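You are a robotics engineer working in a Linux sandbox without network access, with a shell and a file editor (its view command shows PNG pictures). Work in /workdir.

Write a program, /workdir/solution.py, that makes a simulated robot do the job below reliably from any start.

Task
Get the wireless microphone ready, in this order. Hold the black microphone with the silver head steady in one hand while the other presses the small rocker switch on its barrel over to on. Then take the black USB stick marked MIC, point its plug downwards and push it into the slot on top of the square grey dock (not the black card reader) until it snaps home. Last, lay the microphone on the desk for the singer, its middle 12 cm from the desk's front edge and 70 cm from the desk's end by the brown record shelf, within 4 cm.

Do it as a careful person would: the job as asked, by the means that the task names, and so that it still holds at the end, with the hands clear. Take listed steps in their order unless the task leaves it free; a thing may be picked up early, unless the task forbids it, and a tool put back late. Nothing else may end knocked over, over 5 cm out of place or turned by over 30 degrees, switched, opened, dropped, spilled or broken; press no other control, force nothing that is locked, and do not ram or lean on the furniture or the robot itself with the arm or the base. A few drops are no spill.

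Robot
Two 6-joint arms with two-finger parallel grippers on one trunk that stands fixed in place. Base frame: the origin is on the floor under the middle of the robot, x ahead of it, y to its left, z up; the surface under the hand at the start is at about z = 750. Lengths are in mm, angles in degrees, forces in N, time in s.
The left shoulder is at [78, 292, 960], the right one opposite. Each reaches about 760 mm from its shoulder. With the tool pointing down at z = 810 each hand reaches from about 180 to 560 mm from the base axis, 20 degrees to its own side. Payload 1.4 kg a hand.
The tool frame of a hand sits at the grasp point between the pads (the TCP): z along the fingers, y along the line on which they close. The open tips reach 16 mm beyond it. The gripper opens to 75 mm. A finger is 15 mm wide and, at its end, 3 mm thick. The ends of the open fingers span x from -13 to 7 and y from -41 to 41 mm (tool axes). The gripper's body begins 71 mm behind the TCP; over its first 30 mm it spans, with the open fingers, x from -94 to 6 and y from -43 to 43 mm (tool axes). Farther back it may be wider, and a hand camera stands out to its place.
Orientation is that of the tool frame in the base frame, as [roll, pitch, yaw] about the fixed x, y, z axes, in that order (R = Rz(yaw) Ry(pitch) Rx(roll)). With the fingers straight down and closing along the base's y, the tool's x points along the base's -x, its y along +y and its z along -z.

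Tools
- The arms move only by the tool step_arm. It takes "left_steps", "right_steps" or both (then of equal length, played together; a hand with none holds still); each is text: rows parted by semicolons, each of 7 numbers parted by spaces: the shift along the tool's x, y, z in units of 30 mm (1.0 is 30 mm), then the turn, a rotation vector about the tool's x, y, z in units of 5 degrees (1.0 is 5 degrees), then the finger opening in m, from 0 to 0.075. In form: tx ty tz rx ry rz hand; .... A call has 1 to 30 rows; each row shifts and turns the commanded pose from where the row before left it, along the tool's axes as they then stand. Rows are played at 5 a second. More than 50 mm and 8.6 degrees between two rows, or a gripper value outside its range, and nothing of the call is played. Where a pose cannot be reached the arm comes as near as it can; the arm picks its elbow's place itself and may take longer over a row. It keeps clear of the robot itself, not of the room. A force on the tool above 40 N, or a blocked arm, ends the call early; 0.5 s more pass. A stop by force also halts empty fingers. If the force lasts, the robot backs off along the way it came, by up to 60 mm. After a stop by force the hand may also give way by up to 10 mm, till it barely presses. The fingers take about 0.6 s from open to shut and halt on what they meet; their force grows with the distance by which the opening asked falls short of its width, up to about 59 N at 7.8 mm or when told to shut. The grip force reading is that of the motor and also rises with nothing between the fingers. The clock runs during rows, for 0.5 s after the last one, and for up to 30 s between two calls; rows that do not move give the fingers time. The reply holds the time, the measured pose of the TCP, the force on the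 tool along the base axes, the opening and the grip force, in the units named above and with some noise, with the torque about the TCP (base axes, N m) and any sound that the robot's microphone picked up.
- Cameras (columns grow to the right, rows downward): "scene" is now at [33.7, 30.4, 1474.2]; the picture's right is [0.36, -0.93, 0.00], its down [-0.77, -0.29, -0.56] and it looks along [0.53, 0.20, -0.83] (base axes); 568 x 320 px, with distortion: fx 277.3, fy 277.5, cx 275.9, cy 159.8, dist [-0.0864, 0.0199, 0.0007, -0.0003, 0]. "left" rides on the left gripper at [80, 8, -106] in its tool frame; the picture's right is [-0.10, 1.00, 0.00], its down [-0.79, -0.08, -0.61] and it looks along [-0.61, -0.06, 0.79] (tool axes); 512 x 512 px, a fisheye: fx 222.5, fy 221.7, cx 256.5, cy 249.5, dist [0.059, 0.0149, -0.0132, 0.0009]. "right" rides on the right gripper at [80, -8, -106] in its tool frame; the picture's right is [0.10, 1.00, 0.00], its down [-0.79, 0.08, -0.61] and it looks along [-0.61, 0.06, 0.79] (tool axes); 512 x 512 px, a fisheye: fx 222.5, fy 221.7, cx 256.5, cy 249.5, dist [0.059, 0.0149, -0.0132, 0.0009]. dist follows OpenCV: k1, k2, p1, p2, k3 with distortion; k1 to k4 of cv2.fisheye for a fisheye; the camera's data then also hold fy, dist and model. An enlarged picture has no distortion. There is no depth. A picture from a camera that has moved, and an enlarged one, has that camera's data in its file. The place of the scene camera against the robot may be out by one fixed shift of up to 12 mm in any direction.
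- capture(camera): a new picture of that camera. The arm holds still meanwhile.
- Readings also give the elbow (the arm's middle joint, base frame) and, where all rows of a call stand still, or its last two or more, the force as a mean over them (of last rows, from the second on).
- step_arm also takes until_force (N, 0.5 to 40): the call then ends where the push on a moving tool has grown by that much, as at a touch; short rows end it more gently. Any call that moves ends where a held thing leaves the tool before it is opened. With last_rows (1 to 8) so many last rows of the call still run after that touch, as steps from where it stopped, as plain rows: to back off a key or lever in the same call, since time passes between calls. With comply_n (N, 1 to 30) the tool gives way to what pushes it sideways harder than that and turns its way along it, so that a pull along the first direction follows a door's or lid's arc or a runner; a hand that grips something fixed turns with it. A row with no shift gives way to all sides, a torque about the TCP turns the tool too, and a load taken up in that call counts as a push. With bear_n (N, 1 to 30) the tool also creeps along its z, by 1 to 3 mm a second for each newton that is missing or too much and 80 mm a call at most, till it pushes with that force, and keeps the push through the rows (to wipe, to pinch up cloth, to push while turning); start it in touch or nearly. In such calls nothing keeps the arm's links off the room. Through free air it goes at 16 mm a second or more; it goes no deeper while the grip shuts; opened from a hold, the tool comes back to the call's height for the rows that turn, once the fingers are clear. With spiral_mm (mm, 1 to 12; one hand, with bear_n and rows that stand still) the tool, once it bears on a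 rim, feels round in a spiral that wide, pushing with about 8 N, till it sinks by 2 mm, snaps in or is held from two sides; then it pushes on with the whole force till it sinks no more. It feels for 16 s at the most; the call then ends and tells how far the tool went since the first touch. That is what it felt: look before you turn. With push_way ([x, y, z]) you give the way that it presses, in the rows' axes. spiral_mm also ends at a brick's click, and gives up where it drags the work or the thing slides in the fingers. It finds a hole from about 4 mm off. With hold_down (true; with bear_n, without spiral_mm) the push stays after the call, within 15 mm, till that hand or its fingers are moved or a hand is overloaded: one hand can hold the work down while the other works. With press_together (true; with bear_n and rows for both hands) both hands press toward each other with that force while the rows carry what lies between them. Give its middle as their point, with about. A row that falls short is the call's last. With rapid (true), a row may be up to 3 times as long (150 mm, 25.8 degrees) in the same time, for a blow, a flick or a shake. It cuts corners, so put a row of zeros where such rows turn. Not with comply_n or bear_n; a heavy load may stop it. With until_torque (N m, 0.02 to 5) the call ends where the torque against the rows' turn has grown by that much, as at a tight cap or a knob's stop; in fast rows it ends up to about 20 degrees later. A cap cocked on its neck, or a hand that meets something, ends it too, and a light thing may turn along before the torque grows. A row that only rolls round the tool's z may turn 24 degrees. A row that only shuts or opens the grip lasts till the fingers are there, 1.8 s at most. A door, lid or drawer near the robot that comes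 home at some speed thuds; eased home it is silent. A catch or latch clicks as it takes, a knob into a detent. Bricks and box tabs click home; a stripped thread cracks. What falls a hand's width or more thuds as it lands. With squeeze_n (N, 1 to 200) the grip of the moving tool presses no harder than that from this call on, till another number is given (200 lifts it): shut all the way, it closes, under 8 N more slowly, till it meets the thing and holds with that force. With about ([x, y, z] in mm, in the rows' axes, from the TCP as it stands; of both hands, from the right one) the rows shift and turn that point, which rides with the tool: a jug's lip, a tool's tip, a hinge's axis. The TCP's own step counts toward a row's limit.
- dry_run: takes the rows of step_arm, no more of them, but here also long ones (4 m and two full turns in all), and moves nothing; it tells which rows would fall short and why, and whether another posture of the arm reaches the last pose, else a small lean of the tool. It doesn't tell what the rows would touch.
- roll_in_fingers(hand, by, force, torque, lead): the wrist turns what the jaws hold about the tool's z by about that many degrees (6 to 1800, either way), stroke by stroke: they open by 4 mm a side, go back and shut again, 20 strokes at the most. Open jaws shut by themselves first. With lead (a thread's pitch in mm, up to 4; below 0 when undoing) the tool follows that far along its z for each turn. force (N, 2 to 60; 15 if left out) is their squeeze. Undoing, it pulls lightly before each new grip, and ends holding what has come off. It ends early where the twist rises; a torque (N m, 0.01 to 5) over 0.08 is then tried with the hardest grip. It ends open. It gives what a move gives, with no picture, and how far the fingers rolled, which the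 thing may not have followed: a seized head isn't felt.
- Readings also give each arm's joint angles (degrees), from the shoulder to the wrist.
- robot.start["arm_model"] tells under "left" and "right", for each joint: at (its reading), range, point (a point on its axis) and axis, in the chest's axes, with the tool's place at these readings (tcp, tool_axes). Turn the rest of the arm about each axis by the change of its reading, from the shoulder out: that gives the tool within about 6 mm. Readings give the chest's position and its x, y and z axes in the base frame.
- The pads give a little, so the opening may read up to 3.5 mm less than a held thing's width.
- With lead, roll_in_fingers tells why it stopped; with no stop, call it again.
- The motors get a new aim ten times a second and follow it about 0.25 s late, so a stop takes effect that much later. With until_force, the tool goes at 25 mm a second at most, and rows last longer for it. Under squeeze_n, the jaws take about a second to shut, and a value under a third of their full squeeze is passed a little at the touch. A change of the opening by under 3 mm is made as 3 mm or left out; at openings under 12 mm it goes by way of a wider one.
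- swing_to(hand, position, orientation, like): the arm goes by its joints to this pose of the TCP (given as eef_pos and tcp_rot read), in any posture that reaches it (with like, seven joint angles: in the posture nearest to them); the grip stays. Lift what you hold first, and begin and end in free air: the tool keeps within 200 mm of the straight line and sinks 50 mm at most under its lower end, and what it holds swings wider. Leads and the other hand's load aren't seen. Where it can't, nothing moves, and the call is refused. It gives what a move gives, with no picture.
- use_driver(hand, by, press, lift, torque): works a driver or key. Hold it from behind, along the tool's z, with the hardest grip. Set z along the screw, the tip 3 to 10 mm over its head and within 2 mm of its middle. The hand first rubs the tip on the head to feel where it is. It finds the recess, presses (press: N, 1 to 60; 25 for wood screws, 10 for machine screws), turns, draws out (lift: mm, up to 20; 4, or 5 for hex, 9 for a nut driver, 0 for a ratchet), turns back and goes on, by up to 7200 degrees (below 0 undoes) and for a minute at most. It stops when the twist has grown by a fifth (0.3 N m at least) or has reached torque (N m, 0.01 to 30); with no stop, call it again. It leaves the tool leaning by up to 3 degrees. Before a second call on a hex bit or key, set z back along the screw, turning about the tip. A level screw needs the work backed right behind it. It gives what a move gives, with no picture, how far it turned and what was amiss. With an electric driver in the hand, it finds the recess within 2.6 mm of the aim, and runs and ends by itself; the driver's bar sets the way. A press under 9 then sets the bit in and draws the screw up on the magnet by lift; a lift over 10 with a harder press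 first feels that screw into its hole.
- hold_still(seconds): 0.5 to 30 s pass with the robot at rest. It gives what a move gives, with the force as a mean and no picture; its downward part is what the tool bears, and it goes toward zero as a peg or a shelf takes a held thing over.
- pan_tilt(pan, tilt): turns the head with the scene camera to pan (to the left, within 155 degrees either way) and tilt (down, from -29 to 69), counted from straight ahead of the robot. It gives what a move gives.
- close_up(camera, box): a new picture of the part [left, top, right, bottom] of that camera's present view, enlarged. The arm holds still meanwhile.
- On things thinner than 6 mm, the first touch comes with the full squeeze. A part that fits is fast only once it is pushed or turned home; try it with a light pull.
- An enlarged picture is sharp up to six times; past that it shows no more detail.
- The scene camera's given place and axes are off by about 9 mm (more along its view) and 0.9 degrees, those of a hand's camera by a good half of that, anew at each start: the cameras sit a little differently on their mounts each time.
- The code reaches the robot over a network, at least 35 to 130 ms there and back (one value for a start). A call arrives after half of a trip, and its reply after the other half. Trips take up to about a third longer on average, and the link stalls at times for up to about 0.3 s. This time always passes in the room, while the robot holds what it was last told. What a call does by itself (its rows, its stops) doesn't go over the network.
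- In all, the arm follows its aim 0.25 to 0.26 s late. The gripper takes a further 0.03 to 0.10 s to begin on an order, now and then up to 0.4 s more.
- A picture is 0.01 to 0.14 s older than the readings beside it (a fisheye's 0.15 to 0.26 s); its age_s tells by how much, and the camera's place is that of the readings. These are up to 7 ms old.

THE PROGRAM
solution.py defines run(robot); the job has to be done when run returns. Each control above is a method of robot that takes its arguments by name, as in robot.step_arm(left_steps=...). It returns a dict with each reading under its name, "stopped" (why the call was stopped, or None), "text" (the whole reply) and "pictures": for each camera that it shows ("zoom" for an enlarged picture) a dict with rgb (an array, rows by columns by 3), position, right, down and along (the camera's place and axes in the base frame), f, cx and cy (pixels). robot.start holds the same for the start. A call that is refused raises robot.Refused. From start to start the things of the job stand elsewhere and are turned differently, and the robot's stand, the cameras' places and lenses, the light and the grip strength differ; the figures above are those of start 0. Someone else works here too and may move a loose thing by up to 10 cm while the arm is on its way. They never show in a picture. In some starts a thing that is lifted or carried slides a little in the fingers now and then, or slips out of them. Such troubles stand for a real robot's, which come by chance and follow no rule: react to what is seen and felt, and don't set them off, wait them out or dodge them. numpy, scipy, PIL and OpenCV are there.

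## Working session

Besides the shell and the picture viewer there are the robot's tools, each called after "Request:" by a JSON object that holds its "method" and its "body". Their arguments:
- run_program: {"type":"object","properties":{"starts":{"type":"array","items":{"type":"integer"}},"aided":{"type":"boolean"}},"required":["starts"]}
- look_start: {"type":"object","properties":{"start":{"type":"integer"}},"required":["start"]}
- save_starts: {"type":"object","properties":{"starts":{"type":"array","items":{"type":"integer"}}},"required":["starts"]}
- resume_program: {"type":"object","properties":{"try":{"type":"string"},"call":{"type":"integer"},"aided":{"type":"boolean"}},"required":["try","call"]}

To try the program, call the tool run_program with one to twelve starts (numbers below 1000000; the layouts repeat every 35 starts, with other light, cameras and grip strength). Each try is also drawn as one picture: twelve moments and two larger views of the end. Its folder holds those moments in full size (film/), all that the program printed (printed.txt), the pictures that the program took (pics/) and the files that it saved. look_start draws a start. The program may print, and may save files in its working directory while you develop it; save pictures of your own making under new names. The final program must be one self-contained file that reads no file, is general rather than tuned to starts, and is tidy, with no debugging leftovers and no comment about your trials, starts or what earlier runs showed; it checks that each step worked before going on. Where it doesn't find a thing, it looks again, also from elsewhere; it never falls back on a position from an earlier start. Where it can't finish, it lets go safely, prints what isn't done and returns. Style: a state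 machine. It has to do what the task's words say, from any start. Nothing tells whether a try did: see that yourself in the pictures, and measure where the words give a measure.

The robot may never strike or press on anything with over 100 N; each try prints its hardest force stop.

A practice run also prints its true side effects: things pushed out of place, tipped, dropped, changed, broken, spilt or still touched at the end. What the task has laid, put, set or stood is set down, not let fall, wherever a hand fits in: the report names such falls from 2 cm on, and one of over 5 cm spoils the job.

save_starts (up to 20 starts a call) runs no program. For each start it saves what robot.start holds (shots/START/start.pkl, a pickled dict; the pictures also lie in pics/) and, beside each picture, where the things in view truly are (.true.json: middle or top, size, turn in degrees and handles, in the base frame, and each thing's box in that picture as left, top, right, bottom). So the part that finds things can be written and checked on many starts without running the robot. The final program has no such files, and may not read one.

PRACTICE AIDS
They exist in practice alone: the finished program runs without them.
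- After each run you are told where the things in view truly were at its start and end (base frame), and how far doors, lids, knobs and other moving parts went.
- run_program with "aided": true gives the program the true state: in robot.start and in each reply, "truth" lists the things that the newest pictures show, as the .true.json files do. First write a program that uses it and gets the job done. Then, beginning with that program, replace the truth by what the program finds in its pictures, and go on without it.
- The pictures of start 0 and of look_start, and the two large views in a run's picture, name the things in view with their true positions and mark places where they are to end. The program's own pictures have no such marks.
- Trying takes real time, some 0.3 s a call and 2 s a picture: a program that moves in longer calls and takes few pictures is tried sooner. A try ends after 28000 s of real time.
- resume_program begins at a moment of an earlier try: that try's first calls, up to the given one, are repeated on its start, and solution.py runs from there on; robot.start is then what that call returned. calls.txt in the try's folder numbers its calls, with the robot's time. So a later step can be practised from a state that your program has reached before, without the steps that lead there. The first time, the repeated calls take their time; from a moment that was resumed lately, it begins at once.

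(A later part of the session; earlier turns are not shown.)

```bash
cd /workdir && cat src/p6*
```

```text
# ---------------------------------------------------------------- the job

HEAD_POSES = (3, 54), (-10, 50), (14, 58)
PRESS_AIMS = (0, 0), (-2, -2), (2, 0), (-1, 3)  # along and across the switch
PRESSING_GAP = 3  # if the lower fingertip misses the end of the switch, the other one lands on it
LEAST_LIKENESS, SURE_LIKENESS = 0.7, 0.82
MOST_SETBACKS = 12


class Job:
    """The state machine: each state is a method that does its step, checks it and names the next state."""

    def __init__(self, robot):
        self.link = Link(robot)
        self.left, self.right = Arm(self.link, "left"), Arm(self.link, "right")
        self.mic = Thing("microphone", MIC, MIC_BODY)
        self.stick = Thing("MIC stick", STICK, STICK_BODY)
        self.dock = Thing("dock", DOCK, DOCK_BODY)
        self.desk = self.right_grip = self.press = self.corner = None
        self.clutter = Balls()
        self.switched = self.plugged = self.laid = False
        self.setbacks = self.blind_looks = self.presses = self.entries = self.layings = 0
        self.laying_bias = np.zeros(3)

    # ---- helpers

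    def obstacles(self, *but):
        """All that is in the way, but for these things and arms and what the arms hold."""
        but += tuple(arm.thing for arm in but if isinstance(arm, Arm))
        parts = [part for part in (self.mic, self.stick, self.dock, self.left, self.right) if part not in but]
        return sum((part.balls() for part in parts), self.clutter + CHEST)

    def park(self, arm):
        if arm.reading.gap_to(PARKED[arm.side])[0] > 20:
            arm.travel(PARKED[arm.side].moved(arm.shift, arm.turn), self.obstacles(arm))

    def retreat(self, arm):
        """Takes an empty hand out of whatever it was doing."""
        arm.lead[:] = 0
        if arm.pose.p[2] < DESK + 200:
            with suppress(Setback):
                if arm.opening > 3:
                    arm.fingers(max(arm.asked_opening, min(arm.opening + 25, 75)))
                arm.move(arm.pose.moved(-30 * arm.pose.R[:, 2] + 35 * UP), within=20, tries=2)
        arm.forget_bearings()
        with suppress(Setback):
            self.park(arm)

    def find(self, thing, finder, whole, places, margin):
        best = LEAST_LIKENESS
        for place in places:
            pose, score = finder(View(self.link.enlarge("scene", whole, place[None], margin)), place)
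            say("find", thing.name, place, round(score, 2), pose and (pose.p, round(bearing(pose.R[:, 0])), round(roll_of(pose))))
            if score > best:
                thing.place, best = pose, score
            if best > SURE_LIKENESS:
                break
        if best == LEAST_LIKENESS:
            self.blind_looks += 1
            raise Setback(f"the {thing.name} is not in sight")

    def pick(self, arm, thing, grip, opening, widths, height=30):
        goal = thing.pose @ grip
        arm.asked_opening = opening
        arm.travel(goal.moved((height + 45) * UP), self.obstacles(arm))
        arm.sight(thing, 50, 4)
        arm.move(goal.moved(height * UP), tries=2)
        arm.sight(thing, 12, 1)
        arm.move(goal.moved(18 * UP), step=10, tries=2)
        arm.touch_down(goal)
        say("touched", arm.shift, arm.turn, arm.pose @ TIP - goal @ TIP)
        arm.fingers(0)
        if not widths[0] < arm.opening < widths[1]:
            raise Setback(f"the {arm.side} hand has missed the {thing.name}")
        arm.take(thing)

    def set_down(self, arm, place, opening):
        """The desk takes the weight before the fingers open, and they open a little at first: round things roll."""
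        goal = place @ arm.grip.inv()
        arm.move(goal.moved(10 * UP), step=6, tries=2)
        arm.move(goal, step=3, within=3, tries=2)
        resting = arm.joints(goal)
        arm.send([tool_at(arm.side, resting + share * (arm.lead + arm.burden(resting))) for share in np.linspace(1, 0, 5)])
        arm.way[:] = arm.lead[:] = 0
        arm.thing.place = place
        arm.release(arm.opening + 4)
        arm.fingers(opening)
        arm.move(arm.pose.moved(70 * UP), within=15)

    def put_back(self, arm):
        place = plan_rest(arm.thing, self.obstacles(arm))
        raised = (lifted(place) if arm.thing is self.mic else place).moved(12 * UP)
        arm.move(arm.pose.moved(12 * UP), step=6, tries=1)
        arm.travel(raised @ arm.grip.inv(), self.obstacles(arm))
        self.set_down(arm, place, 60 if arm.thing is self.mic else 40)
        self.park(arm)

    def see_switch(self, doubt, twist, span):
        """The right hand takes its bearings from the held microphone, which can pivot in the pads, and from its switch.
        Tells by how much the switch looks more on than off."""
        left, right, mic = self.left, self.right, self.mic
        seen = right.observe(mic, doubt, twist, right.covers())
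        left.hold = Pose(PAD, turn(mic.pose.way_to(seen)[1] @ left.pose.R * LEFT)) @ Pose(-PAD) @ left.hold
        right.adopt(seen, mic.pose)
        view = right.look((mic.pose @ (SWITCH - 8 * UP))[None], 30)
        view.boost(mic.pose @ SWITCH)
        (off, off_fit), (on, on_fit) = (find_switch(view, mic.pose, state, right.covers(), span) for state in (SWITCH_OFF, SWITCH_ON))
        if max(on_fit, off_fit) > 0.66:
            seen = on if on_fit > off_fit else off
            left.hold = left.hold @ Pose(R=turn(roll_of(mic.pose.inv() @ seen) * AHEAD))
            right.shift += mic.pose @ SWITCH - seen @ SWITCH
        return on_fit - off_fit

    def over_switch(self, height):
        aside = PRESS_AIMS[self.presses % len(PRESS_AIMS)]
        return self.press.moved(self.mic.pose @ (PRESS_POINT + (*aside, height)) - self.press @ FINGER_END)

    def plug_in_dock(self):
        return self.dock.pose.inv() @ (self.stick.pose @ PLUG)

    def bear_down(self, steps):
        """Leads the stick through poses on the dock, each with a push into it; a more upright one, if the dock lies aslant."""
        right = self.right
        push = right.push(right.hold @ PLUG, -unit(self.dock.pose.R[:, 2] + UP))
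        right.follow([right.joints(self.dock.pose @ stick @ right.hold.inv()) for stick, _ in steps], [force * push for _, force in steps])
        say("plug", self.plug_in_dock(), SEATED.way_to(self.dock.pose.inv() @ self.stick.pose)[1], right.shift)

    def see_plug(self):
        """Where the plug is against the slot."""
        self.right.sight(self.dock, 8, 1)
        say("seen", self.plug_in_dock())
        return self.plug_in_dock()

    # ---- states

    def clear_hands(self):
        for arm in (self.right, self.left):
            if arm.pose.p[2] < DESK + 200:
                arm.move(arm.pose.moved((-30, 0, 70)), within=20)
            self.park(arm)
        return self.survey

    def survey(self):
        pan, tilt = HEAD_POSES[self.blind_looks % len(HEAD_POSES)]
        self.link.call("pan_tilt", pan=pan, tilt=tilt)
        self.link.call("hold_still", seconds=0.6)
        whole = View(self.link.call("capture", camera="scene")["pictures"]["scene"])
        desk = Desk(whole, self.desk and self.desk.corner)
        if not self.right.thing:
            self.find(self.mic, find_mic, whole, desk.spots(180, 34, 3, self.mic.place), 100)
        if not self.plugged:
            self.find(self.dock, find_dock, whole, desk.spots(70, 70, 7, self.dock.place, grey=True), 70)
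        if self.right.thing:
            return self.aim_stick
        if not self.plugged:
            self.find(self.stick, find_stick, whole, desk.spots(50, 18, 8, self.stick.place), 40)
        self.desk, self.clutter = desk, desk.clutter(self.mic.balls() + self.dock.balls() + self.stick.balls())
        say("goal", desk.corner @ SINGERS_PLACE)
        if self.plugged:
            return self.check_place
        return self.take_stick if self.switched else self.gauge_cameras

    def gauge_cameras(self):
        for arm in (self.right, self.left):
            if arm.lens_shift is None:
                errors, arm.asked_opening = [], 66
                for swing in (0, 35, -35):
                    arm.travel(plan_gauging(arm.side, swing, self.desk, self.obstacles(arm)), self.obstacles(arm))
                    errors.append(arm.camera_error())
                    if errors[-1][0] > 0.85:
                        break
                _, arm.lens_shift = max(errors, key=lambda error: error[0])
                self.park(arm)
        return self.take_mic

    def take_mic(self):
        left, mic, obstacles = self.left, self.mic, self.obstacles(self.mic, self.left)
        along = -10 if self.plugged else -50
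        grips = [(room_for("left", 60, obstacles, mic.pose @ mic_grip(lean, along)), lean) for lean in (45, 30, 15, 0)]
        room, lean = max(grips, key=lambda item: min(item[0], 10) - abs(item[1] - (15 if self.plugged else 45)) / 30)
        say("mic grips", grips)
        if room < 0:
            raise Setback("the left hand does not reach the microphone")
        self.pick(left, mic, mic_grip(lean, along), 60, (27, 40), 65)
        left.move(lifted(mic.place) @ left.grip.inv(), step=6, tries=3)
        return self.lay_mic if self.plugged else self.offer_mic

    def offer_mic(self):
        left, right = self.left, self.right
        offered, self.press = plan_press(self.mic.place, left.hold, self.desk, self.obstacles(left, right))
        left.move(offered @ left.hold.inv(), step=12, tries=3)
        left.relax()
        right.asked_opening = PRESSING_GAP
        right.travel(self.press.moved(60 * UP), self.obstacles(right))
        right.sight(self.mic, 70, 5)
        self.switched = self.see_switch(25, 3, 120) > 0.2
        return self.return_mic if self.switched else self.press_switch

    def press_switch(self):
        left, right = self.left, self.right
        for doubt, height, span in ((20, 25, 24), (10, 9, 0)):
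            right.move(self.over_switch(height), step=6, tries=3)
            self.see_switch(doubt, doubt / 8, span)
        right.trim(FINGER_END, self.over_switch(6) @ FINGER_END, 1.2, tries=4)
        say("tip", self.mic.pose.inv() @ (right.pose @ FINGER_END) - PRESS_POINT)
        self.link.sounds = ""
        right.follow([right.joints(self.over_switch(height)) for height in (4, 2, 0, -1)])
        holding, touching = joints_for("left", left.aim), joints_for("right", right.aim)

        def squeeze(*pushes):
            """Both hands share the push. It goes into the switch and toward its end, which both help to tip it."""
            forces = [self.mic.pose.R @ (along, 0, -into) for into, along in pushes]
            self.link.play({right: [tool_at("right", touching + right.push(FINGER_END, force)) for force in forces],
                            left: [tool_at("left", holding - left.push(left.hold @ PRESS_POINT, force)) for force in forces]})

        for push in (0.7, 0.2), (1.2, 0.7), (1.6, 1.3), (2.0, 1.9), (2.5, 2.4):
            squeeze(push, push)
            if "click" in self.link.sounds:
                break
        tr(self, f"pressed {push}", "right")
        squeeze(np.divide(push, 2), (0, 0))
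        right.move(self.over_switch(40), step=8, tries=2)
        self.switched = self.see_switch(25, 7, 24) > (0 if "click" in self.link.sounds else 0.2)
        self.presses += 1
        if not self.switched and self.presses % len(PRESS_AIMS) == 0:
            raise Setback("the switch has not gone over")
        return self.return_mic if self.switched else self.press_switch

    def return_mic(self):
        left, right = self.left, self.right
        right.move(right.pose.moved(50 * UP), within=15)
        right.forget_bearings()
        self.park(right)
        self.put_back(left)
        return self.survey

    def take_stick(self):
        stick, obstacles = self.stick, self.obstacles(self.stick, self.left, self.right)
        up = round(roll_of(stick.pose) / 90) * 90
        up = 180 if up == -180 else up
        widths = (4, 12) if up % 180 else (14, 22)
        _, side, lean = plan_insertion(self.dock.pose, obstacles, up)[0]
        self.right_grip = tail_grip(side, lean)
        taker, grip = (self.right, desk_grip(up, 1, STEEP - 90, -5)) if side == up else (self.left, desk_grip(up, -1, 5, 4))
        say("insertion", _, side, lean, "room", room_for(taker.side, 40, obstacles, stick.pose @ grip))
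        if room_for(taker.side, 40, obstacles, stick.pose @ grip) > 8:
            self.pick(taker, stick, grip, 40, widths)
            taker.move(taker.pose.moved(30 * UP), step=10, within=8)
            return self.aim_stick if taker is self.right else self.hand_over
        moves = []
        for arm in (self.left, self.right):
            for camera in (-1, 1):
                room, hold = max(((room_for(arm.side, 40, obstacles, stick.pose @ hold) - lean / 9, hold) for lean in (0, 15, 30)
                                  for hold in [desk_grip(up, camera, lean, -6)]), key=lambda item: item[0])
                if room > 0:
                    merit, pose = plan_move(stick.pose, arm.side, hold, (taker.side, grip), self.desk, obstacles)
                    moves.append((min(room, merit), arm, hold, pose))
        if not moves:
            raise Setback("neither hand reaches the MIC stick")
        _, arm, hold, pose = max(moves, key=lambda move: move[0])
        say("move stick", _, arm.side, stick.pose.way_to(pose))
        self.pick(arm, stick, hold, 40, widths)
        arm.move(arm.pose.moved(15 * UP), step=8, within=6)
        arm.travel(pose.moved(15 * UP) @ arm.grip.inv(), self.obstacles(arm))
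        self.set_down(arm, pose, 40)
        self.park(arm)
        return self.survey

    def hand_over(self):
        """The left hand offers the stick, and the right one closes in on its tail."""
        left, right, stick = self.left, self.right, self.stick
        left.forget_bearings()
        left.gauge_hold(8)
        for _ in range(3):
            planned = left.hold
            offered = plan_handover(planned.inv(), self.right_grip, self.desk, self.obstacles(left, right))
            left.travel(offered @ planned.inv(), self.obstacles(left))
            left.relax()
            left.gauge_hold(6)
            if planned.gap_to(left.hold)[1] < 8:
                break
        else:
            raise Setback("the MIC stick keeps turning in the left hand")
        right.asked_opening = 54
        goal = stick.pose @ self.right_grip
        right.travel(goal.moved(-STAND_OFF * goal.R[:, 2]), self.obstacles(right))
        for doubt, back in ((31, 25), (14, 6), (9, 0)):
            if not left.guide(right, doubt) and doubt > 30:
                raise Setback("the hands do not see each other")
            right.move(goal.moved(-back * goal.R[:, 2]), step=8, within=2.5, tries=3)
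        right.fingers(0)
        if right.opening < 4:
            raise Setback("the right hand has missed the MIC stick")
        right.take(stick)
        left.release(40)
        left.move(left.pose.moved(-60 * left.pose.R[:, 2]), within=15)
        self.park(left)
        return self.aim_stick

    def aim_stick(self):
        right, dock = self.right, self.dock
        right.gauge_hold(10)
        right.travel(dock.pose @ SEATED.moved(67 * UP) @ right.hold.inv(), self.obstacles(right))
        right.sight(dock, 50, 5)
        right.move(dock.pose @ SEATED.moved(37 * UP) @ right.hold.inv(), step=8, tries=2)
        right.sight(dock, 12, 1.5)
        right.gauge_hold(6)
        return self.enter_slot

    def enter_slot(self):
        """A corner of the tilted plug is drawn over the dock till it drops into the slot."""
        right, dock = self.right, self.dock
        corners = plan_corners(right.reading @ right.pose.inv() @ dock.pose, right.hold, self.obstacles(right, dock))
        corner = self.corner = corners[self.entries // 2 % len(corners)]
        say("corners", *corners)
        self.entries += 1
        way = np.sign(corner)
        start = way * (-4, -3, 0)
        right.move(dock.pose @ entering(corner, 1, start + 9 * UP) @ right.hold.inv(), step=5, within=3, tries=2)
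        right.gauge_hold(3)
        if np.linalg.norm((self.see_plug() - start)[:2]) > 2:
            right.move(dock.pose @ entering(corner, 1, start + 7 * UP) @ right.hold.inv(), step=3, tries=1)
            self.see_plug()
        self.bear_down([(entering(corner, 1, start + height * UP), force) for height, force in ((5, 0), (3, 0), (2, 0.1), (1, 0.5), (0, 0.8))])
        top = -9
        for drag in range(7):
            plug = self.see_plug()
            top = max(top, min(plug[2], 2.3))
            if plug[2] < max(top - 1.9, -1.5) and np.all(np.abs(plug[:2]) < (2.8, 1.8)):
                return self.straighten
            if drag == 6 or (plug * way).max() > 4.5:
                return self.withdraw_plug
            pull = (way * min(2 + 2 * drag, 9) + np.clip(-plug, -6, 6) * (1, 1, 0)) * (0.2 if plug[2] > 2.6 else 1)
            self.bear_down([(entering(corner, 1, plug + share * pull - 2.5 * UP), 1 + 0.1 * drag) for share in (0.4, 0.7, 0.85, 1)])

    def withdraw_plug(self):
        right = self.right
        right.move(right.pose.moved(-(12 - self.plug_in_dock()[2]) * self.stick.pose.R[:, 0]), step=3, tries=3)
        if self.entries % 6 == 0:
            raise Setback("the plug does not go into the slot")
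        right.sight(self.dock, 15, 2)
        return self.enter_slot

    def straighten(self):
        """The corner is kept against the slot's walls while the stick comes upright and sinks."""
        place = self.plug_in_dock()
        for shares in np.linspace(11 / 12, 0, 12).reshape(3, 4):
            place[2] = self.plug_in_dock()[2] - 1
            self.bear_down([(entering(self.corner, share, place + 3 * share * np.sign(self.corner)), 1.3) for share in shares])
        self.bear_down([(entering(self.corner, 0, self.plug_in_dock()), force) for force in (2, 2.5, 3)])
        self.right.sight(self.dock, 12, 2)
        say("upright", self.plug_in_dock())
        return self.push_home if self.plug_in_dock()[2] < -2 else self.withdraw_plug

    def push_home(self):
        """Each push rises and falls within one call, so that the soft arm is never left straining."""
        self.link.sounds = ""
        upright = entering(self.corner, 0, self.plug_in_dock())
        for peak in (11, 14, 17, 20, 24, 28, 32):
            self.bear_down([(upright, 2 + share * (peak - 2)) for share in (0.25, 0.5, 0.7, 0.85, 1, 1, 0.7, 0.4, 0.15, 0)])
            if "snap" in self.link.sounds or peak == 14 and self.see_plug()[2] > -6:
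                break
        self.bear_down([(entering(self.corner, 0, self.plug_in_dock()), force) for force in (1, 0.5)])
        return self.leave_stick if "snap" in self.link.sounds else self.withdraw_plug

    def leave_stick(self):
        right = self.right
        right.relax()
        self.plugged, self.stick.place = True, self.dock.pose @ SEATED
        right.release(36)
        right.move(right.pose.moved(-25 * right.pose.R[:, 2] + 45 * UP), step=8, within=15)
        right.forget_bearings()
        self.park(right)
        return self.survey

    def check_place(self):
        miss = (self.desk.corner @ SINGERS_PLACE - self.mic.pose.p) * [1, 1, 0]
        say("miss", miss)
        self.laid = self.layings > 0 and np.linalg.norm(miss) < 10 + 5 * self.layings
        if self.laid or self.layings > 4:
            return None
        if self.layings and np.linalg.norm(miss) < 40:
            self.laying_bias += 0.7 * miss
        return self.take_mic

    def lay_mic(self):
        left, obstacles = self.left, self.obstacles(self.left)
        place = plan_laying(self.mic.place, left.grip, self.desk.corner @ SINGERS_PLACE + self.laying_bias, self.desk, obstacles)
        left.travel(lifted(place) @ left.grip.inv(), obstacles)
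        self.set_down(left, place, 60)
        self.layings += 1
        self.park(left)
        return self.survey

    def recover(self):
        """Frees the hands, but for a stick in the right one, which waits low over the desk; then looks again."""
        left, right = self.left, self.right
        for arm in (right, left):
            if arm.thing and arm.opening < 3:
                arm.release(0)
            if not arm.thing:
                self.retreat(arm)
        if left.thing:
            self.put_back(left)
        if right.thing:
            with suppress(Setback):
                right.move(right.pose.moved(30 * UP), within=20, tries=2)
            with suppress(Setback):
                right.travel(plan_waiting(right.hold, self.desk, self.obstacles(right)), self.obstacles(right))
            right.forget_bearings()
        return self.survey

    def give_up(self):
        """What a hand still holds is set down where it is."""
        for arm in (self.right, self.left):
            if arm.thing:
                with suppress(Setback):
                    arm.move(arm.pose.moved(-(arm.thing.balls().height() + 2) * UP), step=5, tries=2)
                with suppress(Setback):
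                    arm.release(arm.opening + 4)
            self.retreat(arm)
        return None


def run(robot):
    job = Job(robot)
    state = job.clear_hands
    while state:
        try:
            state = state()
        except Setback as setback:
            print(f"{state.__name__}: {setback}")
            job.setbacks += 1
            state = job.recover if job.setbacks <= MOST_SETBACKS else job.give_up
    for done, step in ((job.switched, "switch the microphone on"), (job.plugged, "plug the MIC stick into the dock"),
                       (job.laid, "lay the microphone at the singer's place")):
        print("done:" if done else "NOT done:", step)
```

```bash
cd /workdir && cat src/p4* src/p5*
```

```text
# ---------------------------------------------------------------- moving and looking

class Setback(Exception):
    """A step did not work out."""


class Thing:
    """Something of the job. Its place is where it lies, or where it lay before a hand took it."""

    def __init__(self, name, shape, body=None, place=None):
        self.name, self.shape, self.body, self.place = name, shape, body, place
        self.holder = None

    @property
    def landmarks(self):
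        """The points that a picture of it should take in: those of its fitted parts that no fingers hide."""
        points = np.vstack([points for points, tone in self.shape.solids if tone])
        return np.maximum(points, -45) if self.holder else points

    @property
    def pose(self):
        return self.holder.pose @ self.holder.hold if self.holder else self.place

    def balls(self):
        return self.body.at(self.pose) if self.pose else Balls()

    def outline(self, doubt):
        """The shape to fit. Once its place is nearly known, edges count whatever is behind them."""
        if self.shape is DOCK and doubt < 30:
            return DOCK_CLOSE
        return STICK_CLOSE if self.shape is STICK and doubt < 8 else self.shape


class Link:
    """The robot, with its newest readings."""

    def __init__(self, robot):
        self.robot, self.readings, self.sounds = robot, robot.start, ""

    def call(self, control, **arguments):
        try:
            reply = getattr(self.robot, control)(**arguments)
        except self.robot.Refused as refusal:
            raise Setback(f"{control} was refused: {refusal}") from refusal
        if "left_eef_pos" in reply:
            self.readings = reply
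        self.sounds += " ".join(line for line in reply["text"].splitlines() if line.startswith("heard"))
        return reply

    def play(self, moves, **options):
        """Leads each of these arms through its aims, all at the same time."""
        rows = {arm: arm.rows(aims) for arm, aims in moves.items()}
        count = max(map(len, rows.values()))
        rows = {arm.side + "_steps": own + arm.rows([arm.aim] * (count - len(own))) for arm, own in rows.items()}
        for first in range(0, count, 30):
            reply = self.call("step_arm", **{key: ";".join(own[first:first + 30]) for key, own in rows.items()}, **options)
            if reply["stopped"] or "as far as the arm can" in reply["text"]:
                for arm in moves:
                    arm.aim = arm.reading
                raise Setback(f"a move fell short: {reply['stopped'] or 'out of reach'}")

    def enlarge(self, camera, whole, points, margin):
        """An enlarged picture of points, with a margin (mm); whole is that camera's full view."""
        uv = whole.project((points[:, None] + margin * np.vstack([np.eye(3), -np.eye(3)])).reshape(-1, 3))
        size = np.array(whole.grey.shape[::-1])
        half = np.clip(np.ptp(uv, axis=0) / 2, size / 12, size / 4)
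        middle = np.clip((uv.min(axis=0) + uv.max(axis=0)) / 2, half, size - half)
        while whole.model == "fisheye" and np.hypot(*(np.abs(middle - whole.centre) + half)) > 0.48 * size[0]:
            middle += 0.05 * (whole.centre - middle)  # the lens's rim cannot be enlarged
        box = [int(edge) for edge in (*(middle - half), *(middle + half))]
        return self.call("close_up", camera=camera, box=box)["pictures"]["zoom"]


FINGER_POINT = np.array([(x, y, z) for z, ends, thickness in ((16, (5.8, -5.5), 2.6), (-9.9, (6.2, -27.3), 6.8))
                         for x in ends for y in (0.1, thickness)])
FINGER_ROOT = np.vstack([FINGER_POINT[4:] + 0.7 * UP, [(x, y, -68) for x in (8, -88) for y in (0, 30)]])
FINGER = np.vstack([FINGER_POINT, FINGER_ROOT])


def pair(corners, opening):
    """A part of a finger, on both fingers."""
    return [(corners + [0, opening / 2, 0]) * [1, sign, 1] for sign in (-1, 1)]


class Arm:
    """One arm. Its readings are off by a shift and a turn, which each sight of a known thing measures anew."""

    def __init__(self, link, side):
        self.link, self.side = link, side
        self.view = View(link.readings["pictures"][side], self.reading.inv())
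        self.shift, self.turn = np.zeros(3), np.zeros(3)
        self.lens_shift = None
        self.aim, self.asked_opening = self.reading, 75.0
        self.way, self.lead = np.zeros(6), np.zeros(6)
        self.thing = self.hold = self.grip = None

    @property
    def reading(self):
        angles = Rotation.from_euler("xyz", self.link.readings[self.side + "_tcp_rot"], degrees=True)
        return Pose(self.link.readings[self.side + "_eef_pos"], angles.as_matrix())

    @property
    def pose(self):
        return self.reading.moved(self.shift, self.turn)

    @property
    def opening(self):
        return self.link.readings[self.side + "_opening"]

    def joints(self, pose=None):
        """The joint angles as they read now, or as they will read in a pose."""
        joints = joints_for(self.side, self.reading if pose is None else pose.moved(-self.shift, -self.turn))
        if joints is None:
            raise Setback(f"the {self.side} arm cannot reach that far")
        return joints

    def pose_at(self, joints):
        return tool_at(self.side, joints).moved(self.shift, self.turn)

    def balls(self):
        return hand_body(self.opening).at(self.pose)

    def take(self, thing):
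        """The pads have centred the thing and squared it to them. The grip stays as taken, the hold as last seen."""
        hold = self.pose.inv() @ thing.pose
        axis, kept = (hold.R[:, 0], AHEAD + UP) if thing.shape is MIC else (hold.R[:, np.abs(hold.R[1]).argmax()], LEFT)
        self.hold = self.grip = hold.moved(-hold.p * LEFT, np.degrees(np.cross(axis, unit(axis * kept))))
        self.thing, thing.holder = thing, self

    def release(self, opening):
        if self.thing and self.thing.holder is self:
            self.thing.holder = None
        self.thing = None
        self.fingers(opening)

    def forget_bearings(self):
        self.shift, self.turn = np.zeros(3), np.zeros(3)

    def rows(self, aims):
        """The rows that lead through these aims."""
        rows = []
        for goal in aims:
            for aim in self.aim.line_to(goal, 48, 8.3):
                shift, by = self.aim.way_to(aim)
                numbers = (*(shift @ self.aim.R / 30), *(by @ self.aim.R / 5), self.asked_opening / 1000)
                rows.append(" ".join(f"{number:.5f}" for number in numbers))
                self.aim = aim
        return rows

    def send(self, aims, **options):
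        self.link.play({self: aims}, **options)

    def push(self, point, force):
        """By how much the soft joints' aims must lead to press with a force at a point of the tool."""
        return levers(self.side, self.joints(), point) @ force / STIFFNESS

    def burden(self, joints):
        """The same to carry the microphone."""
        loaded = self.thing and self.thing.shape is MIC
        return levers(self.side, joints, self.hold @ MIC_BALANCE) @ UP * MIC_WEIGHT / STIFFNESS if loaded else np.zeros(6)

    def follow(self, route, pushes=None):
        """Goes through joint angles, one set a row. Each joint's aim leads by its friction, by what it has lacked and by
        its share of the load and of a push."""
        aims, last = [], self.joints()
        for joints, push in zip(route, pushes or [0] * len(route)):
            moving = np.abs(joints - last) > FRICTION / 4
            self.way, last = np.where(moving, np.sign(joints - last), self.way), np.where(moving, joints, last)
            aim = joints + FRICTION * self.way + self.lead + self.burden(joints) + push
            aims.append(tool_at(self.side, np.clip(aim, JOINT_LOW - 8 * np.eye(6)[2], JOINT_HIGH)))
        self.send(aims + aims[-1:] * (1 if pushes else 2))

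    def learn(self, joints):
        """Adds to the lead of the joints that have stopped short of these angles."""
        miss = joints - self.joints()
        most = np.array([0.2, 0.8, 0.8, 2.4, 2.4, 1.2])
        self.lead = np.clip(self.lead + 0.7 * np.clip(miss, -2, 2) * (miss * self.way > 0), -most, most)

    def move(self, goal, step=15.0, within=4.0, tries=4):
        """In a straight line, with corrections till the fingertips are that near their place."""
        for attempt in range(tries):
            if attempt:
                self.learn(self.joints(goal))
            self.follow([self.joints(pose) for pose in self.pose.line_to(goal, step)])
            miss = np.linalg.norm(self.pose @ TIP - goal @ TIP)
            if miss < within:
                break
        if miss > 35:
            raise Setback(f"the {self.side} hand does not get where it is sent")

    def relax(self):
        """Puts each joint's aim in the middle of its friction."""
        self.way[:] = 0
        self.follow([self.joints()])

    def nudge(self, point, shift):
        """Moves a point of the tool a little with the light joints. The aim is only shifted, as turns come in coarse
        steps; the shoulder's share of that is lost in its friction."""
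        joints, light = self.joints(), [0, 2, 3]
        change = np.zeros(6)
        change[light] = np.linalg.solve(levers(self.side, joints, point)[light].T, shift)
        way = np.where(np.abs(change) > FRICTION / 8, np.sign(change), self.way)
        change += 0.8 * FRICTION * (way - self.way)
        change[1], self.way = -change[2] - change[3], way
        self.send([self.aim.moved(change @ levers(self.side, joints, WRIST))] * 2)

    def trim(self, point, place, within, tries=8):
        """Brings a point of the tool the last millimetres to its place."""
        for _ in range(tries):
            miss = place - self.pose @ point
            if np.linalg.norm(miss * [1, 1, 0.4]) < within:
                break
            self.nudge(point, 0.8 * miss)

    def touch_down(self, goal):
        """Comes to a pose at the desk by way of a light touch, which tells the true height."""
        self.follow([self.joints(goal.moved(height * UP)) for height in range(12, -12, -3)])
        self.relax()
        height = (self.pose @ [TIP, HEEL])[:, 2].min() - DESK
        if height > 22:
            raise Setback(f"the {self.side} hand has met something above the desk")
        say("touch", round(height, 1))
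        self.shift[2] -= height
        self.trim(TIP, goal @ TIP, 1.2, tries=4)

    def travel(self, goal, obstacles):
        """By the joints, in an arch as high as the obstacles ask. An empty hand wants the more room the farther it is
        from the ends of its way; a held thing stays low."""
        first, last = self.joints(), self.joints(goal)
        self.lead = np.zeros(6)
        body = hand_body(self.opening) + Balls(TIP[None], np.array([8.0]))
        if self.thing:
            body += self.thing.body.at(self.hold)

        def room(pose):
            return min(body.at(pose).gap(obstacles), body.at(pose).height())

        def spare(pose):
            wanted = [tight - 3 + (0 if self.thing else np.linalg.norm(pose.p - end) / 6) for end, tight in ends]
            return room(pose) - min(40, *wanted)

        routes, ends = [], [(pose.p, room(pose)) for pose in (self.pose, goal)]
        count = 4 + int(max(np.abs(last - first).max() / 6, self.pose.gap_to(goal)[0] / (16 if self.thing else 30)))
        for arch in (0, 3, 6, 10, 15, 22):
            route = [first + (last - first) * s - np.eye(6)[1] * arch * min(1, 4 * s, 4 - 4 * s)
                     for s in np.linspace(0, 1, count + 1)[1:]]
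            routes.append((min(spare(self.pose_at(joints)) for joints in route), -arch, route))
            if routes[-1][0] >= 0:
                break
        lacking, _, route = max(routes)
        say("travel", self.side, _, round(lacking), [round(tight) for _, tight in ends])
        if lacking < -45:
            raise Setback(f"the {self.side} hand has no free way")
        self.follow(route)
        if self.pose.gap_to(goal)[0] > 6:
            self.move(goal)

    def fingers(self, opening, **options):
        self.asked_opening = opening
        self.send([self.aim] * 5, **options)

    def look(self, points, margin):
        """An enlarged picture of the points, from the hand as it is believed to stand."""
        picture = self.link.enlarge(self.side, self.view, self.pose.inv() @ points, margin)
        return View(picture, self.pose @ Pose(np.zeros(3) if self.lens_shift is None else self.lens_shift) @ self.reading.inv())

    def covers(self):
        """What the fingers and the thing in them hide."""
        held = [self.thing.pose @ points for points, _ in self.thing.shape.solids] if self.thing else []
        return [self.pose @ points for points in pair(FINGER, self.opening)] + held

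    def fingertips(self):
        """The fingers' points, as a thing to look at."""
        parts = (FINGER_POINT, DARK), (FINGER_ROOT, None)
        shape = Shape([(points, tone) for part, tone in parts for points in pair(part, self.opening)])
        return Thing(self.side + " fingers", shape, place=self.pose)

    def camera_error(self):
        """How well the open fingers are seen, and how far the camera then sits from its given place."""
        seen, score = self.behold(self.fingertips(), 12, 0.4)
        return score, TIP - self.pose.inv() @ (seen @ TIP)

    def adopt(self, seen, believed):
        """Puts the difference between a thing as seen and as believed down to the arm's readings."""
        self.shift, self.turn = self.reading.way_to(believed @ seen.inv() @ self.pose)

    def behold(self, thing, doubt, twist, covers=(), faint=False):
        """Where a thing is seen that is within doubt (mm) and about twist (degrees) of where it is believed to be; and
        how well it fits."""
        self.link.call("hold_still", seconds=0.5)
        shape, holder = thing.outline(doubt), thing.holder
        if holder and holder is not self:
            fingers = [(holder.hold.inv() @ points, None) for points in pair(FINGER, holder.opening)]
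            shape = Shape(shape.solids + fingers, shape.marks)
        view = self.look(thing.pose @ thing.landmarks, 12 + doubt)
        if faint:
            view.boost(thing.pose.p)
        axes = np.array([0.05 if thing.shape is MIC else 1, 1, 1])
        seen, score = locate(view, shape, thing.pose, (*[doubt / 3] * 3, *(twist * axes)), doubt, covers)
        if score < 0.65 and doubt < 30:
            wider = 2 * twist + (0 if thing.holder else 2)
            farther, fit = locate(view, shape, thing.pose, (*[doubt / 3 + 4] * 3, *(wider * axes)), doubt + 12, covers)
            seen, score = (farther, fit) if fit > max(score + 0.15, 0.6) else (seen, score)
        return seen, score

    def observe(self, thing, doubt, twist, covers=()):
        seen, score = self.behold(thing, doubt, twist, covers)
        if score < (0.55 if doubt > 30 else 0.35):
            raise Setback(f"the {self.side} hand does not see the {thing.name} where it should be")
        return seen

    def sight(self, thing, doubt, twist):
        """Takes the arm's bearings from a thing."""
        self.adopt(self.observe(thing, doubt, twist, self.covers()), thing.pose)

    def guide(self, other, doubt):
        """Gives the other arm its bearings against the stick in this hand: each camera looks at the other hand's part.
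        A look tells places across its line of sight best, and turns about it. False if neither look has found anything."""
        fingers, fingers_fit = self.behold(other.fingertips(), doubt, 2 + doubt / 10, self.covers())
        if fingers_fit > 0.62:
            other.shift, other.turn = other.reading.way_to(fingers)
        aside = (self.pose.inv() @ (other.pose @ LENS))[1]
        hiding = [(self.hold.inv() @ finger, None) for finger in pair(FINGER, self.opening) if np.sign(finger[0, 1]) * aside > 40]
        stick = Thing("stick", Shape(STICK_CLOSE.solids + hiding), place=self.thing.pose)
        seen, stick_fit = other.behold(stick, min(doubt, 25), 2 + doubt / 15, other.covers(), faint=True)
        if stick_fit > 0.85:
            own, others = (np.outer(line, line) for line in unit(seen.p - [self.pose @ LENS, other.pose @ LENS]))
            trust = 1.0 if fingers_fit > 0.62 else 0.0
            shift, by = stick.pose.way_to(seen)
            shift = np.linalg.solve(trust * (np.eye(3) - 0.9 * own) + np.eye(3) - 0.9 * others, shift - 0.9 * others @ shift)
            by = np.linalg.solve(trust * own + others + 0.3 * np.eye(3), others @ by + 0.15 * by)
            other.adopt(stick.pose.moved(shift, by), stick.pose)
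        say("guide", other.shift, other.turn)
        return fingers_fit > 0.62 or stick_fit > 0.85

    def gauge_hold(self, doubt):
        """Finds how the thing sits in the fingers, between which it can slide and pivot."""
        twist = 0.4 + 0.7 * doubt * np.abs(self.hold.R[1])
        self.hold = self.pose.inv() @ self.observe(self.thing, doubt, twist, self.covers()[:2])


# ---------------------------------------------------------------- choosing poses

SINGERS_PLACE = np.array([700.0, 120.0, 0.0])  # from the desk's corner by the shelf
SHADE = 280  # how far ahead the robot's own shadow lies on the desk
PARKED = {side: leaning(-UP, -AHEAD, 0, np.zeros(3), np.array(place))
          for side, place in (("left", (250, 470, 1030)), ("right", (230, -500, 1030)))}


def optimise(merit, low, high, draws=250):
    """The values between low and high with the best merit, by random draws that close in; and that merit."""
    dice = np.random.default_rng(0)
    low, high = np.array(low, float), np.array(high, float)
    best, top = None, -np.inf
    for width, count in ((None, draws), (0.25, 150), (0.1, 150), (0.04, 150)):
        for _ in range(count):
            values = np.clip(dice.normal(best, width * (high - low)), low, high) if width else dice.uniform(low, high)
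            value = merit(*values)
            if value > top:
                best, top = values, value
    return best, top


def backdrop(lens, points, desk, obstacles):
    """How far the lines of sight past these points keep from all that is not bare, lit desk."""
    sight = unit(points - lens)
    behind = points + sight * ((DESK - points[:, 2]) / np.minimum(sight[:, 2], -0.3))[:, None]
    lines = np.linspace(points, behind, 5)[1:].reshape(-1, 3)
    return min(Balls(lines, np.zeros(len(lines))).gap(obstacles), desk.margin(behind).min(), behind[:, 0].min() - SHADE,
               300 * (-sight[:, 2].max() - 0.45))


def plan_gauging(side, swing, desk, obstacles):
    """Where a hand's camera has the bare desk behind the open fingers."""
    fingers = np.array([(0, y, z) for y in (-40, 40) for z in (16, -10)])

    def tool(x, y):
        place = np.array([x, y, DESK + 70])
        return leaning(-UP, heading(bearing(SHOULDERS[side] - place) + swing), 0, TIP, place)

    def merit(x, y):
        pose = tool(x, y)
        return min(3 * room_for(side, 66, obstacles, pose), backdrop(pose @ LENS, pose @ fingers, desk, obstacles))

    return tool(*optimise(merit, (280, -300), (560, 300))[0])


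def mic_grip(lean, along):
    """The tool across the barrel and leant toward its tail, with the tips below the axis."""
    return leaning(-UP, -AHEAD, lean, TIP, np.array([along, 0, -14.0]))


def lifted(mic):
    """Just off the desk; the head is held higher, as it sags."""
    return mic.moved(40 * UP, -8 * np.cross(UP, mic.R[:, 0]))


def plan_rest(thing, obstacles):
    """A place near a thing's own with room to lay it down."""
    places = [thing.place.moved((x, y, 0)) for x in range(-30, 31, 10) for y in range(-30, 31, 10)]
    return max(places, key=lambda place: min(thing.body.at(place).gap(obstacles), 25) - thing.place.gap_to(place)[0] / 4)


def plan_laying(mic, grip, place, desk, obstacles):
    """How the microphone is best turned at a place."""

    def laid(yaw):
        return mic.moved((place - mic.p) * [1, 1, 0], yaw * UP)

    def merit(yaw):
        body = MIC_BODY.at(laid(yaw))
        room = min(room_for("left", 60, obstacles, laid(yaw) @ grip.inv()), body.gap(obstacles), desk.margin(body.centres).min())
        return min(room, 20) - abs(yaw) / 20

    return laid(max(range(-60, 91, 5), key=merit))


def plan_press(mic, hold, desk, obstacles):
    """Where the left hand offers the microphone, and the right hand's pose on the end of its switch."""
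    left, right = hand_body(32).at(hold.inv()), hand_body(3)

    def poses(x, y, yaw, roll, twist, tilt, lean):
        offered = lifted(mic.moved((x, y, 0), yaw * UP) @ Pose(R=turn((roll - roll_of(mic)) * AHEAD)))
        return offered, offered @ Pose(PRESS_POINT, turn(tilt * LEFT)) @ leaning(-UP, heading(twist - 90), lean, FINGER_END, np.zeros(3))

    def merit(*values):
        offered, tool = poses(*values)
        reach = min(slack("left", offered @ hold.inv()), slack("right", tool, tool.moved(60 * UP)))
        if reach < 0:
            return reach - 100
        body = MIC_BODY.at(offered)
        way = body + MIC_BODY.at(mic.line_to(offered, np.hypot(*values[:2]) / 1.9 + 1, 90)[0])
        room = min(reach, left.at(offered).gap(right.at(tool)), right.at(tool).gap(obstacles), left.at(offered).height(),
                   way.gap(obstacles) + 15 - min(5, MIC_BODY.at(mic).gap(obstacles)), desk.margin(body.centres).min())
        behind = body.at(Pose(40 * unit(offered.p - tool @ LENS))).gap(obstacles)
        return min(room, 16) + min(behind, 15) / 5 - np.sum(np.abs(values) / (80, 80, 20, 10, 10, 8, 3))

    return poses(*optimise(merit, (-200, -200, -35, -20, -30, 0, -8), (80, 80, 35, 25, 30, 45, 30), 800)[0])


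SEATED = Pose(15 * UP, np.column_stack([-UP, -AHEAD, LEFT]))  # the stick in the dock
PLUG = 27 * AHEAD
PAD = np.array([-3.0, 0.0, 11.5])
STAND_OFF = 45  # from where the right hand closes in on the offered stick
STEEP = 55  # the least lean at which a hand that points along the stick can take it off the desk


def tail_grip(side, lean):
    """The tool on the stick's tail, pointing to the plug and leant toward the side that a roll would turn up."""
    return Pose(R=turn(-side * AHEAD)) @ leaning(AHEAD, UP, lean, PAD, np.array([-13.0, 0, 0]))


def desk_grip(roll, camera, lean, along):
    """The tool across the stick as it lies, with its camera toward the plug (+1) or the tail (-1)."""
    low = 9.5 if roll % 180 else 4.5
    grip = leaning(-UP, camera * AHEAD, lean, TIP, np.array([along, 0, -low]))
    return Pose(R=turn(-roll * AHEAD)) @ grip.moved(max(0.0, -low - (grip @ HEEL)[2]) * UP)


def room_for(side, opening, obstacles, tool, lift=70):
    """The least of the joints' slack and the hand's clearances, at a pose and above it."""
    reach = slack(side, tool, tool.moved(lift * UP))
    if reach < 0:
        return reach - 100
    hand = hand_body(opening).at(tool)
    return min(reach, hand.gap(obstacles), hand.height() + 12)


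CORNERS = [np.array([x, y, 0.0]) for x in (-1, 1) for y in (-1, 1)]
HALF = np.array([1, 0.5, 0])  # of the tilt across the slot, where room is short


def entering(corner, share, plug):
    """The stick with its plug at a place on the dock, tipped by a share of the tilt that makes a corner of the plug lead."""
    R = turn(np.cross(UP, corner) * 14 * share) @ SEATED.R
    return Pose(plug - R @ PLUG, R)


def corner_room(dock, corner, grip, obstacles):
    """The room for the right hand while this corner leads; its camera has to look down on the dock."""
    tool = entering(corner, 1, 0 * UP) @ grip
    return min(room_for("right", 20, obstacles, dock @ tool, 15), ((tool @ LENS)[2] - 25) / 2)


def plan_corners(dock, hold, obstacles):
    """The corners that can lead, best first: the arm drags the plug more surely away from its shoulder."""
    outward = heading(bearing(dock.p - SHOULDERS["right"]))
    rooms = [(corner_room(dock, corner, hold.inv(), obstacles), corner) for corner in CORNERS]
    if max(room for room, _ in rooms) < 5:
        rooms += [(corner_room(dock, corner * HALF, hold.inv(), obstacles), corner * HALF) for corner in CORNERS]
    rooms.sort(key=lambda item: -min(item[0], 8) - 2 * outward @ dock.R @ item[1])
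    return [corner for room, corner in rooms if room >= min(5, rooms[0][0])]


def plan_insertion(dock, obstacles, up):
    """For each side of the stick, the right hand's best lean toward it, best first. The side that is up is taken
    straight off the desk."""
    plans = []
    for side in (0, 90, 180, -90):
        for lean in (STEEP,) if side == up else range(20, 56, 5):
            grip = tail_grip(side, lean)
            tipped = max(corner_room(dock, corner, grip, obstacles) for corner in CORNERS)
            room = min(room_for("right", 20, obstacles, dock @ SEATED @ grip, 60), tipped + 2)
            plans.append((min(room, 20) - abs(lean - 30) / 4, side, lean))
    return sorted(plans, reverse=True)


def plan_handover(left_grip, right_grip, desk, obstacles):
    """Where the left hand offers the stick to the right one."""
    left, right = hand_body(20).at(left_grip), hand_body(54).at(right_grip)
    hands = left + right + right.at(Pose(-STAND_OFF * right_grip.R[:, 2])) + STICK_BODY
    tips = np.array([(0, y, z) for y in (-30, 30) for z in (16, -STAND_OFF)])

    def offered(x, y, height, yaw, pitch, roll):
        return flat((x, y, DESK + height), yaw) @ Pose(R=turn(pitch * LEFT) @ turn(roll * AHEAD))

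    def merit(*values):
        stick = offered(*values)
        tool = stick @ right_grip
        reach = min(slack("left", stick @ left_grip), slack("right", tool, tool.moved(-STAND_OFF * tool.R[:, 2])))
        if reach < 0:
            return reach - 100
        body = hands.at(stick)
        room = min(reach, body.gap(obstacles) - 10, body.height() - 5, desk.margin(stick.p) / 3)
        sight = backdrop(stick @ left_grip @ LENS, tool @ tips, desk, obstacles)
        return min(room, 10) + min(room, 20) / 3 + min(sight, 25) / 3 - values[2] / 20

    return offered(*optimise(merit, (300, -150, 25, -30, 0, -60), (500, 100, 110, 130, 75, 60), 1500)[0])


def plan_waiting(hold, desk, obstacles):
    """Where the right hand holds the stick low over the desk, well to the right of what the head has to see."""

    def tool(x, y, lean):
        plug = np.array([x, y, DESK + 45])
        return leaning(-UP, heading(bearing(SHOULDERS["right"] - plug)), lean, hold @ PLUG, plug)

    def merit(x, y, lean):
        pose = tool(x, y, lean)
        room = min(room_for("right", 20, obstacles, pose), STICK_BODY.at(pose @ hold).gap(obstacles) - 15, desk.margin(pose.p) - 50)
        return min(room, 12) - max(y + 280, 0) / 15 - x / 100

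    return tool(*optimise(merit, (290, -400, 0), (460, -100, 35))[0])


def plan_move(stick, side, grip, wanted, desk, obstacles):
    """Where one hand should lay the stick for a wanted (side, grip) to take it; and the room that this leaves."""

    def laid(x, y, yaw):
        return stick_lying((x, y), yaw, round(roll_of(stick) / 90) * 90)

    def merit(*values):
        pose = laid(*values)
        room = min(room_for(side, 40, obstacles, pose @ grip), room_for(wanted[0], 40, obstacles, pose @ wanted[1]),
                   STICK_BODY.at(pose).gap(obstacles) - 20, desk.margin(pose.p) - 50)
        return min(room, 18) - np.dot(stick.gap_to(pose), (1 / 40, 1 / 30))

    values, top = optimise(merit, (*(stick.p[:2] - 200), -180), (*(stick.p[:2] + 200), 180), 800)
    return top, laid(*values)
```

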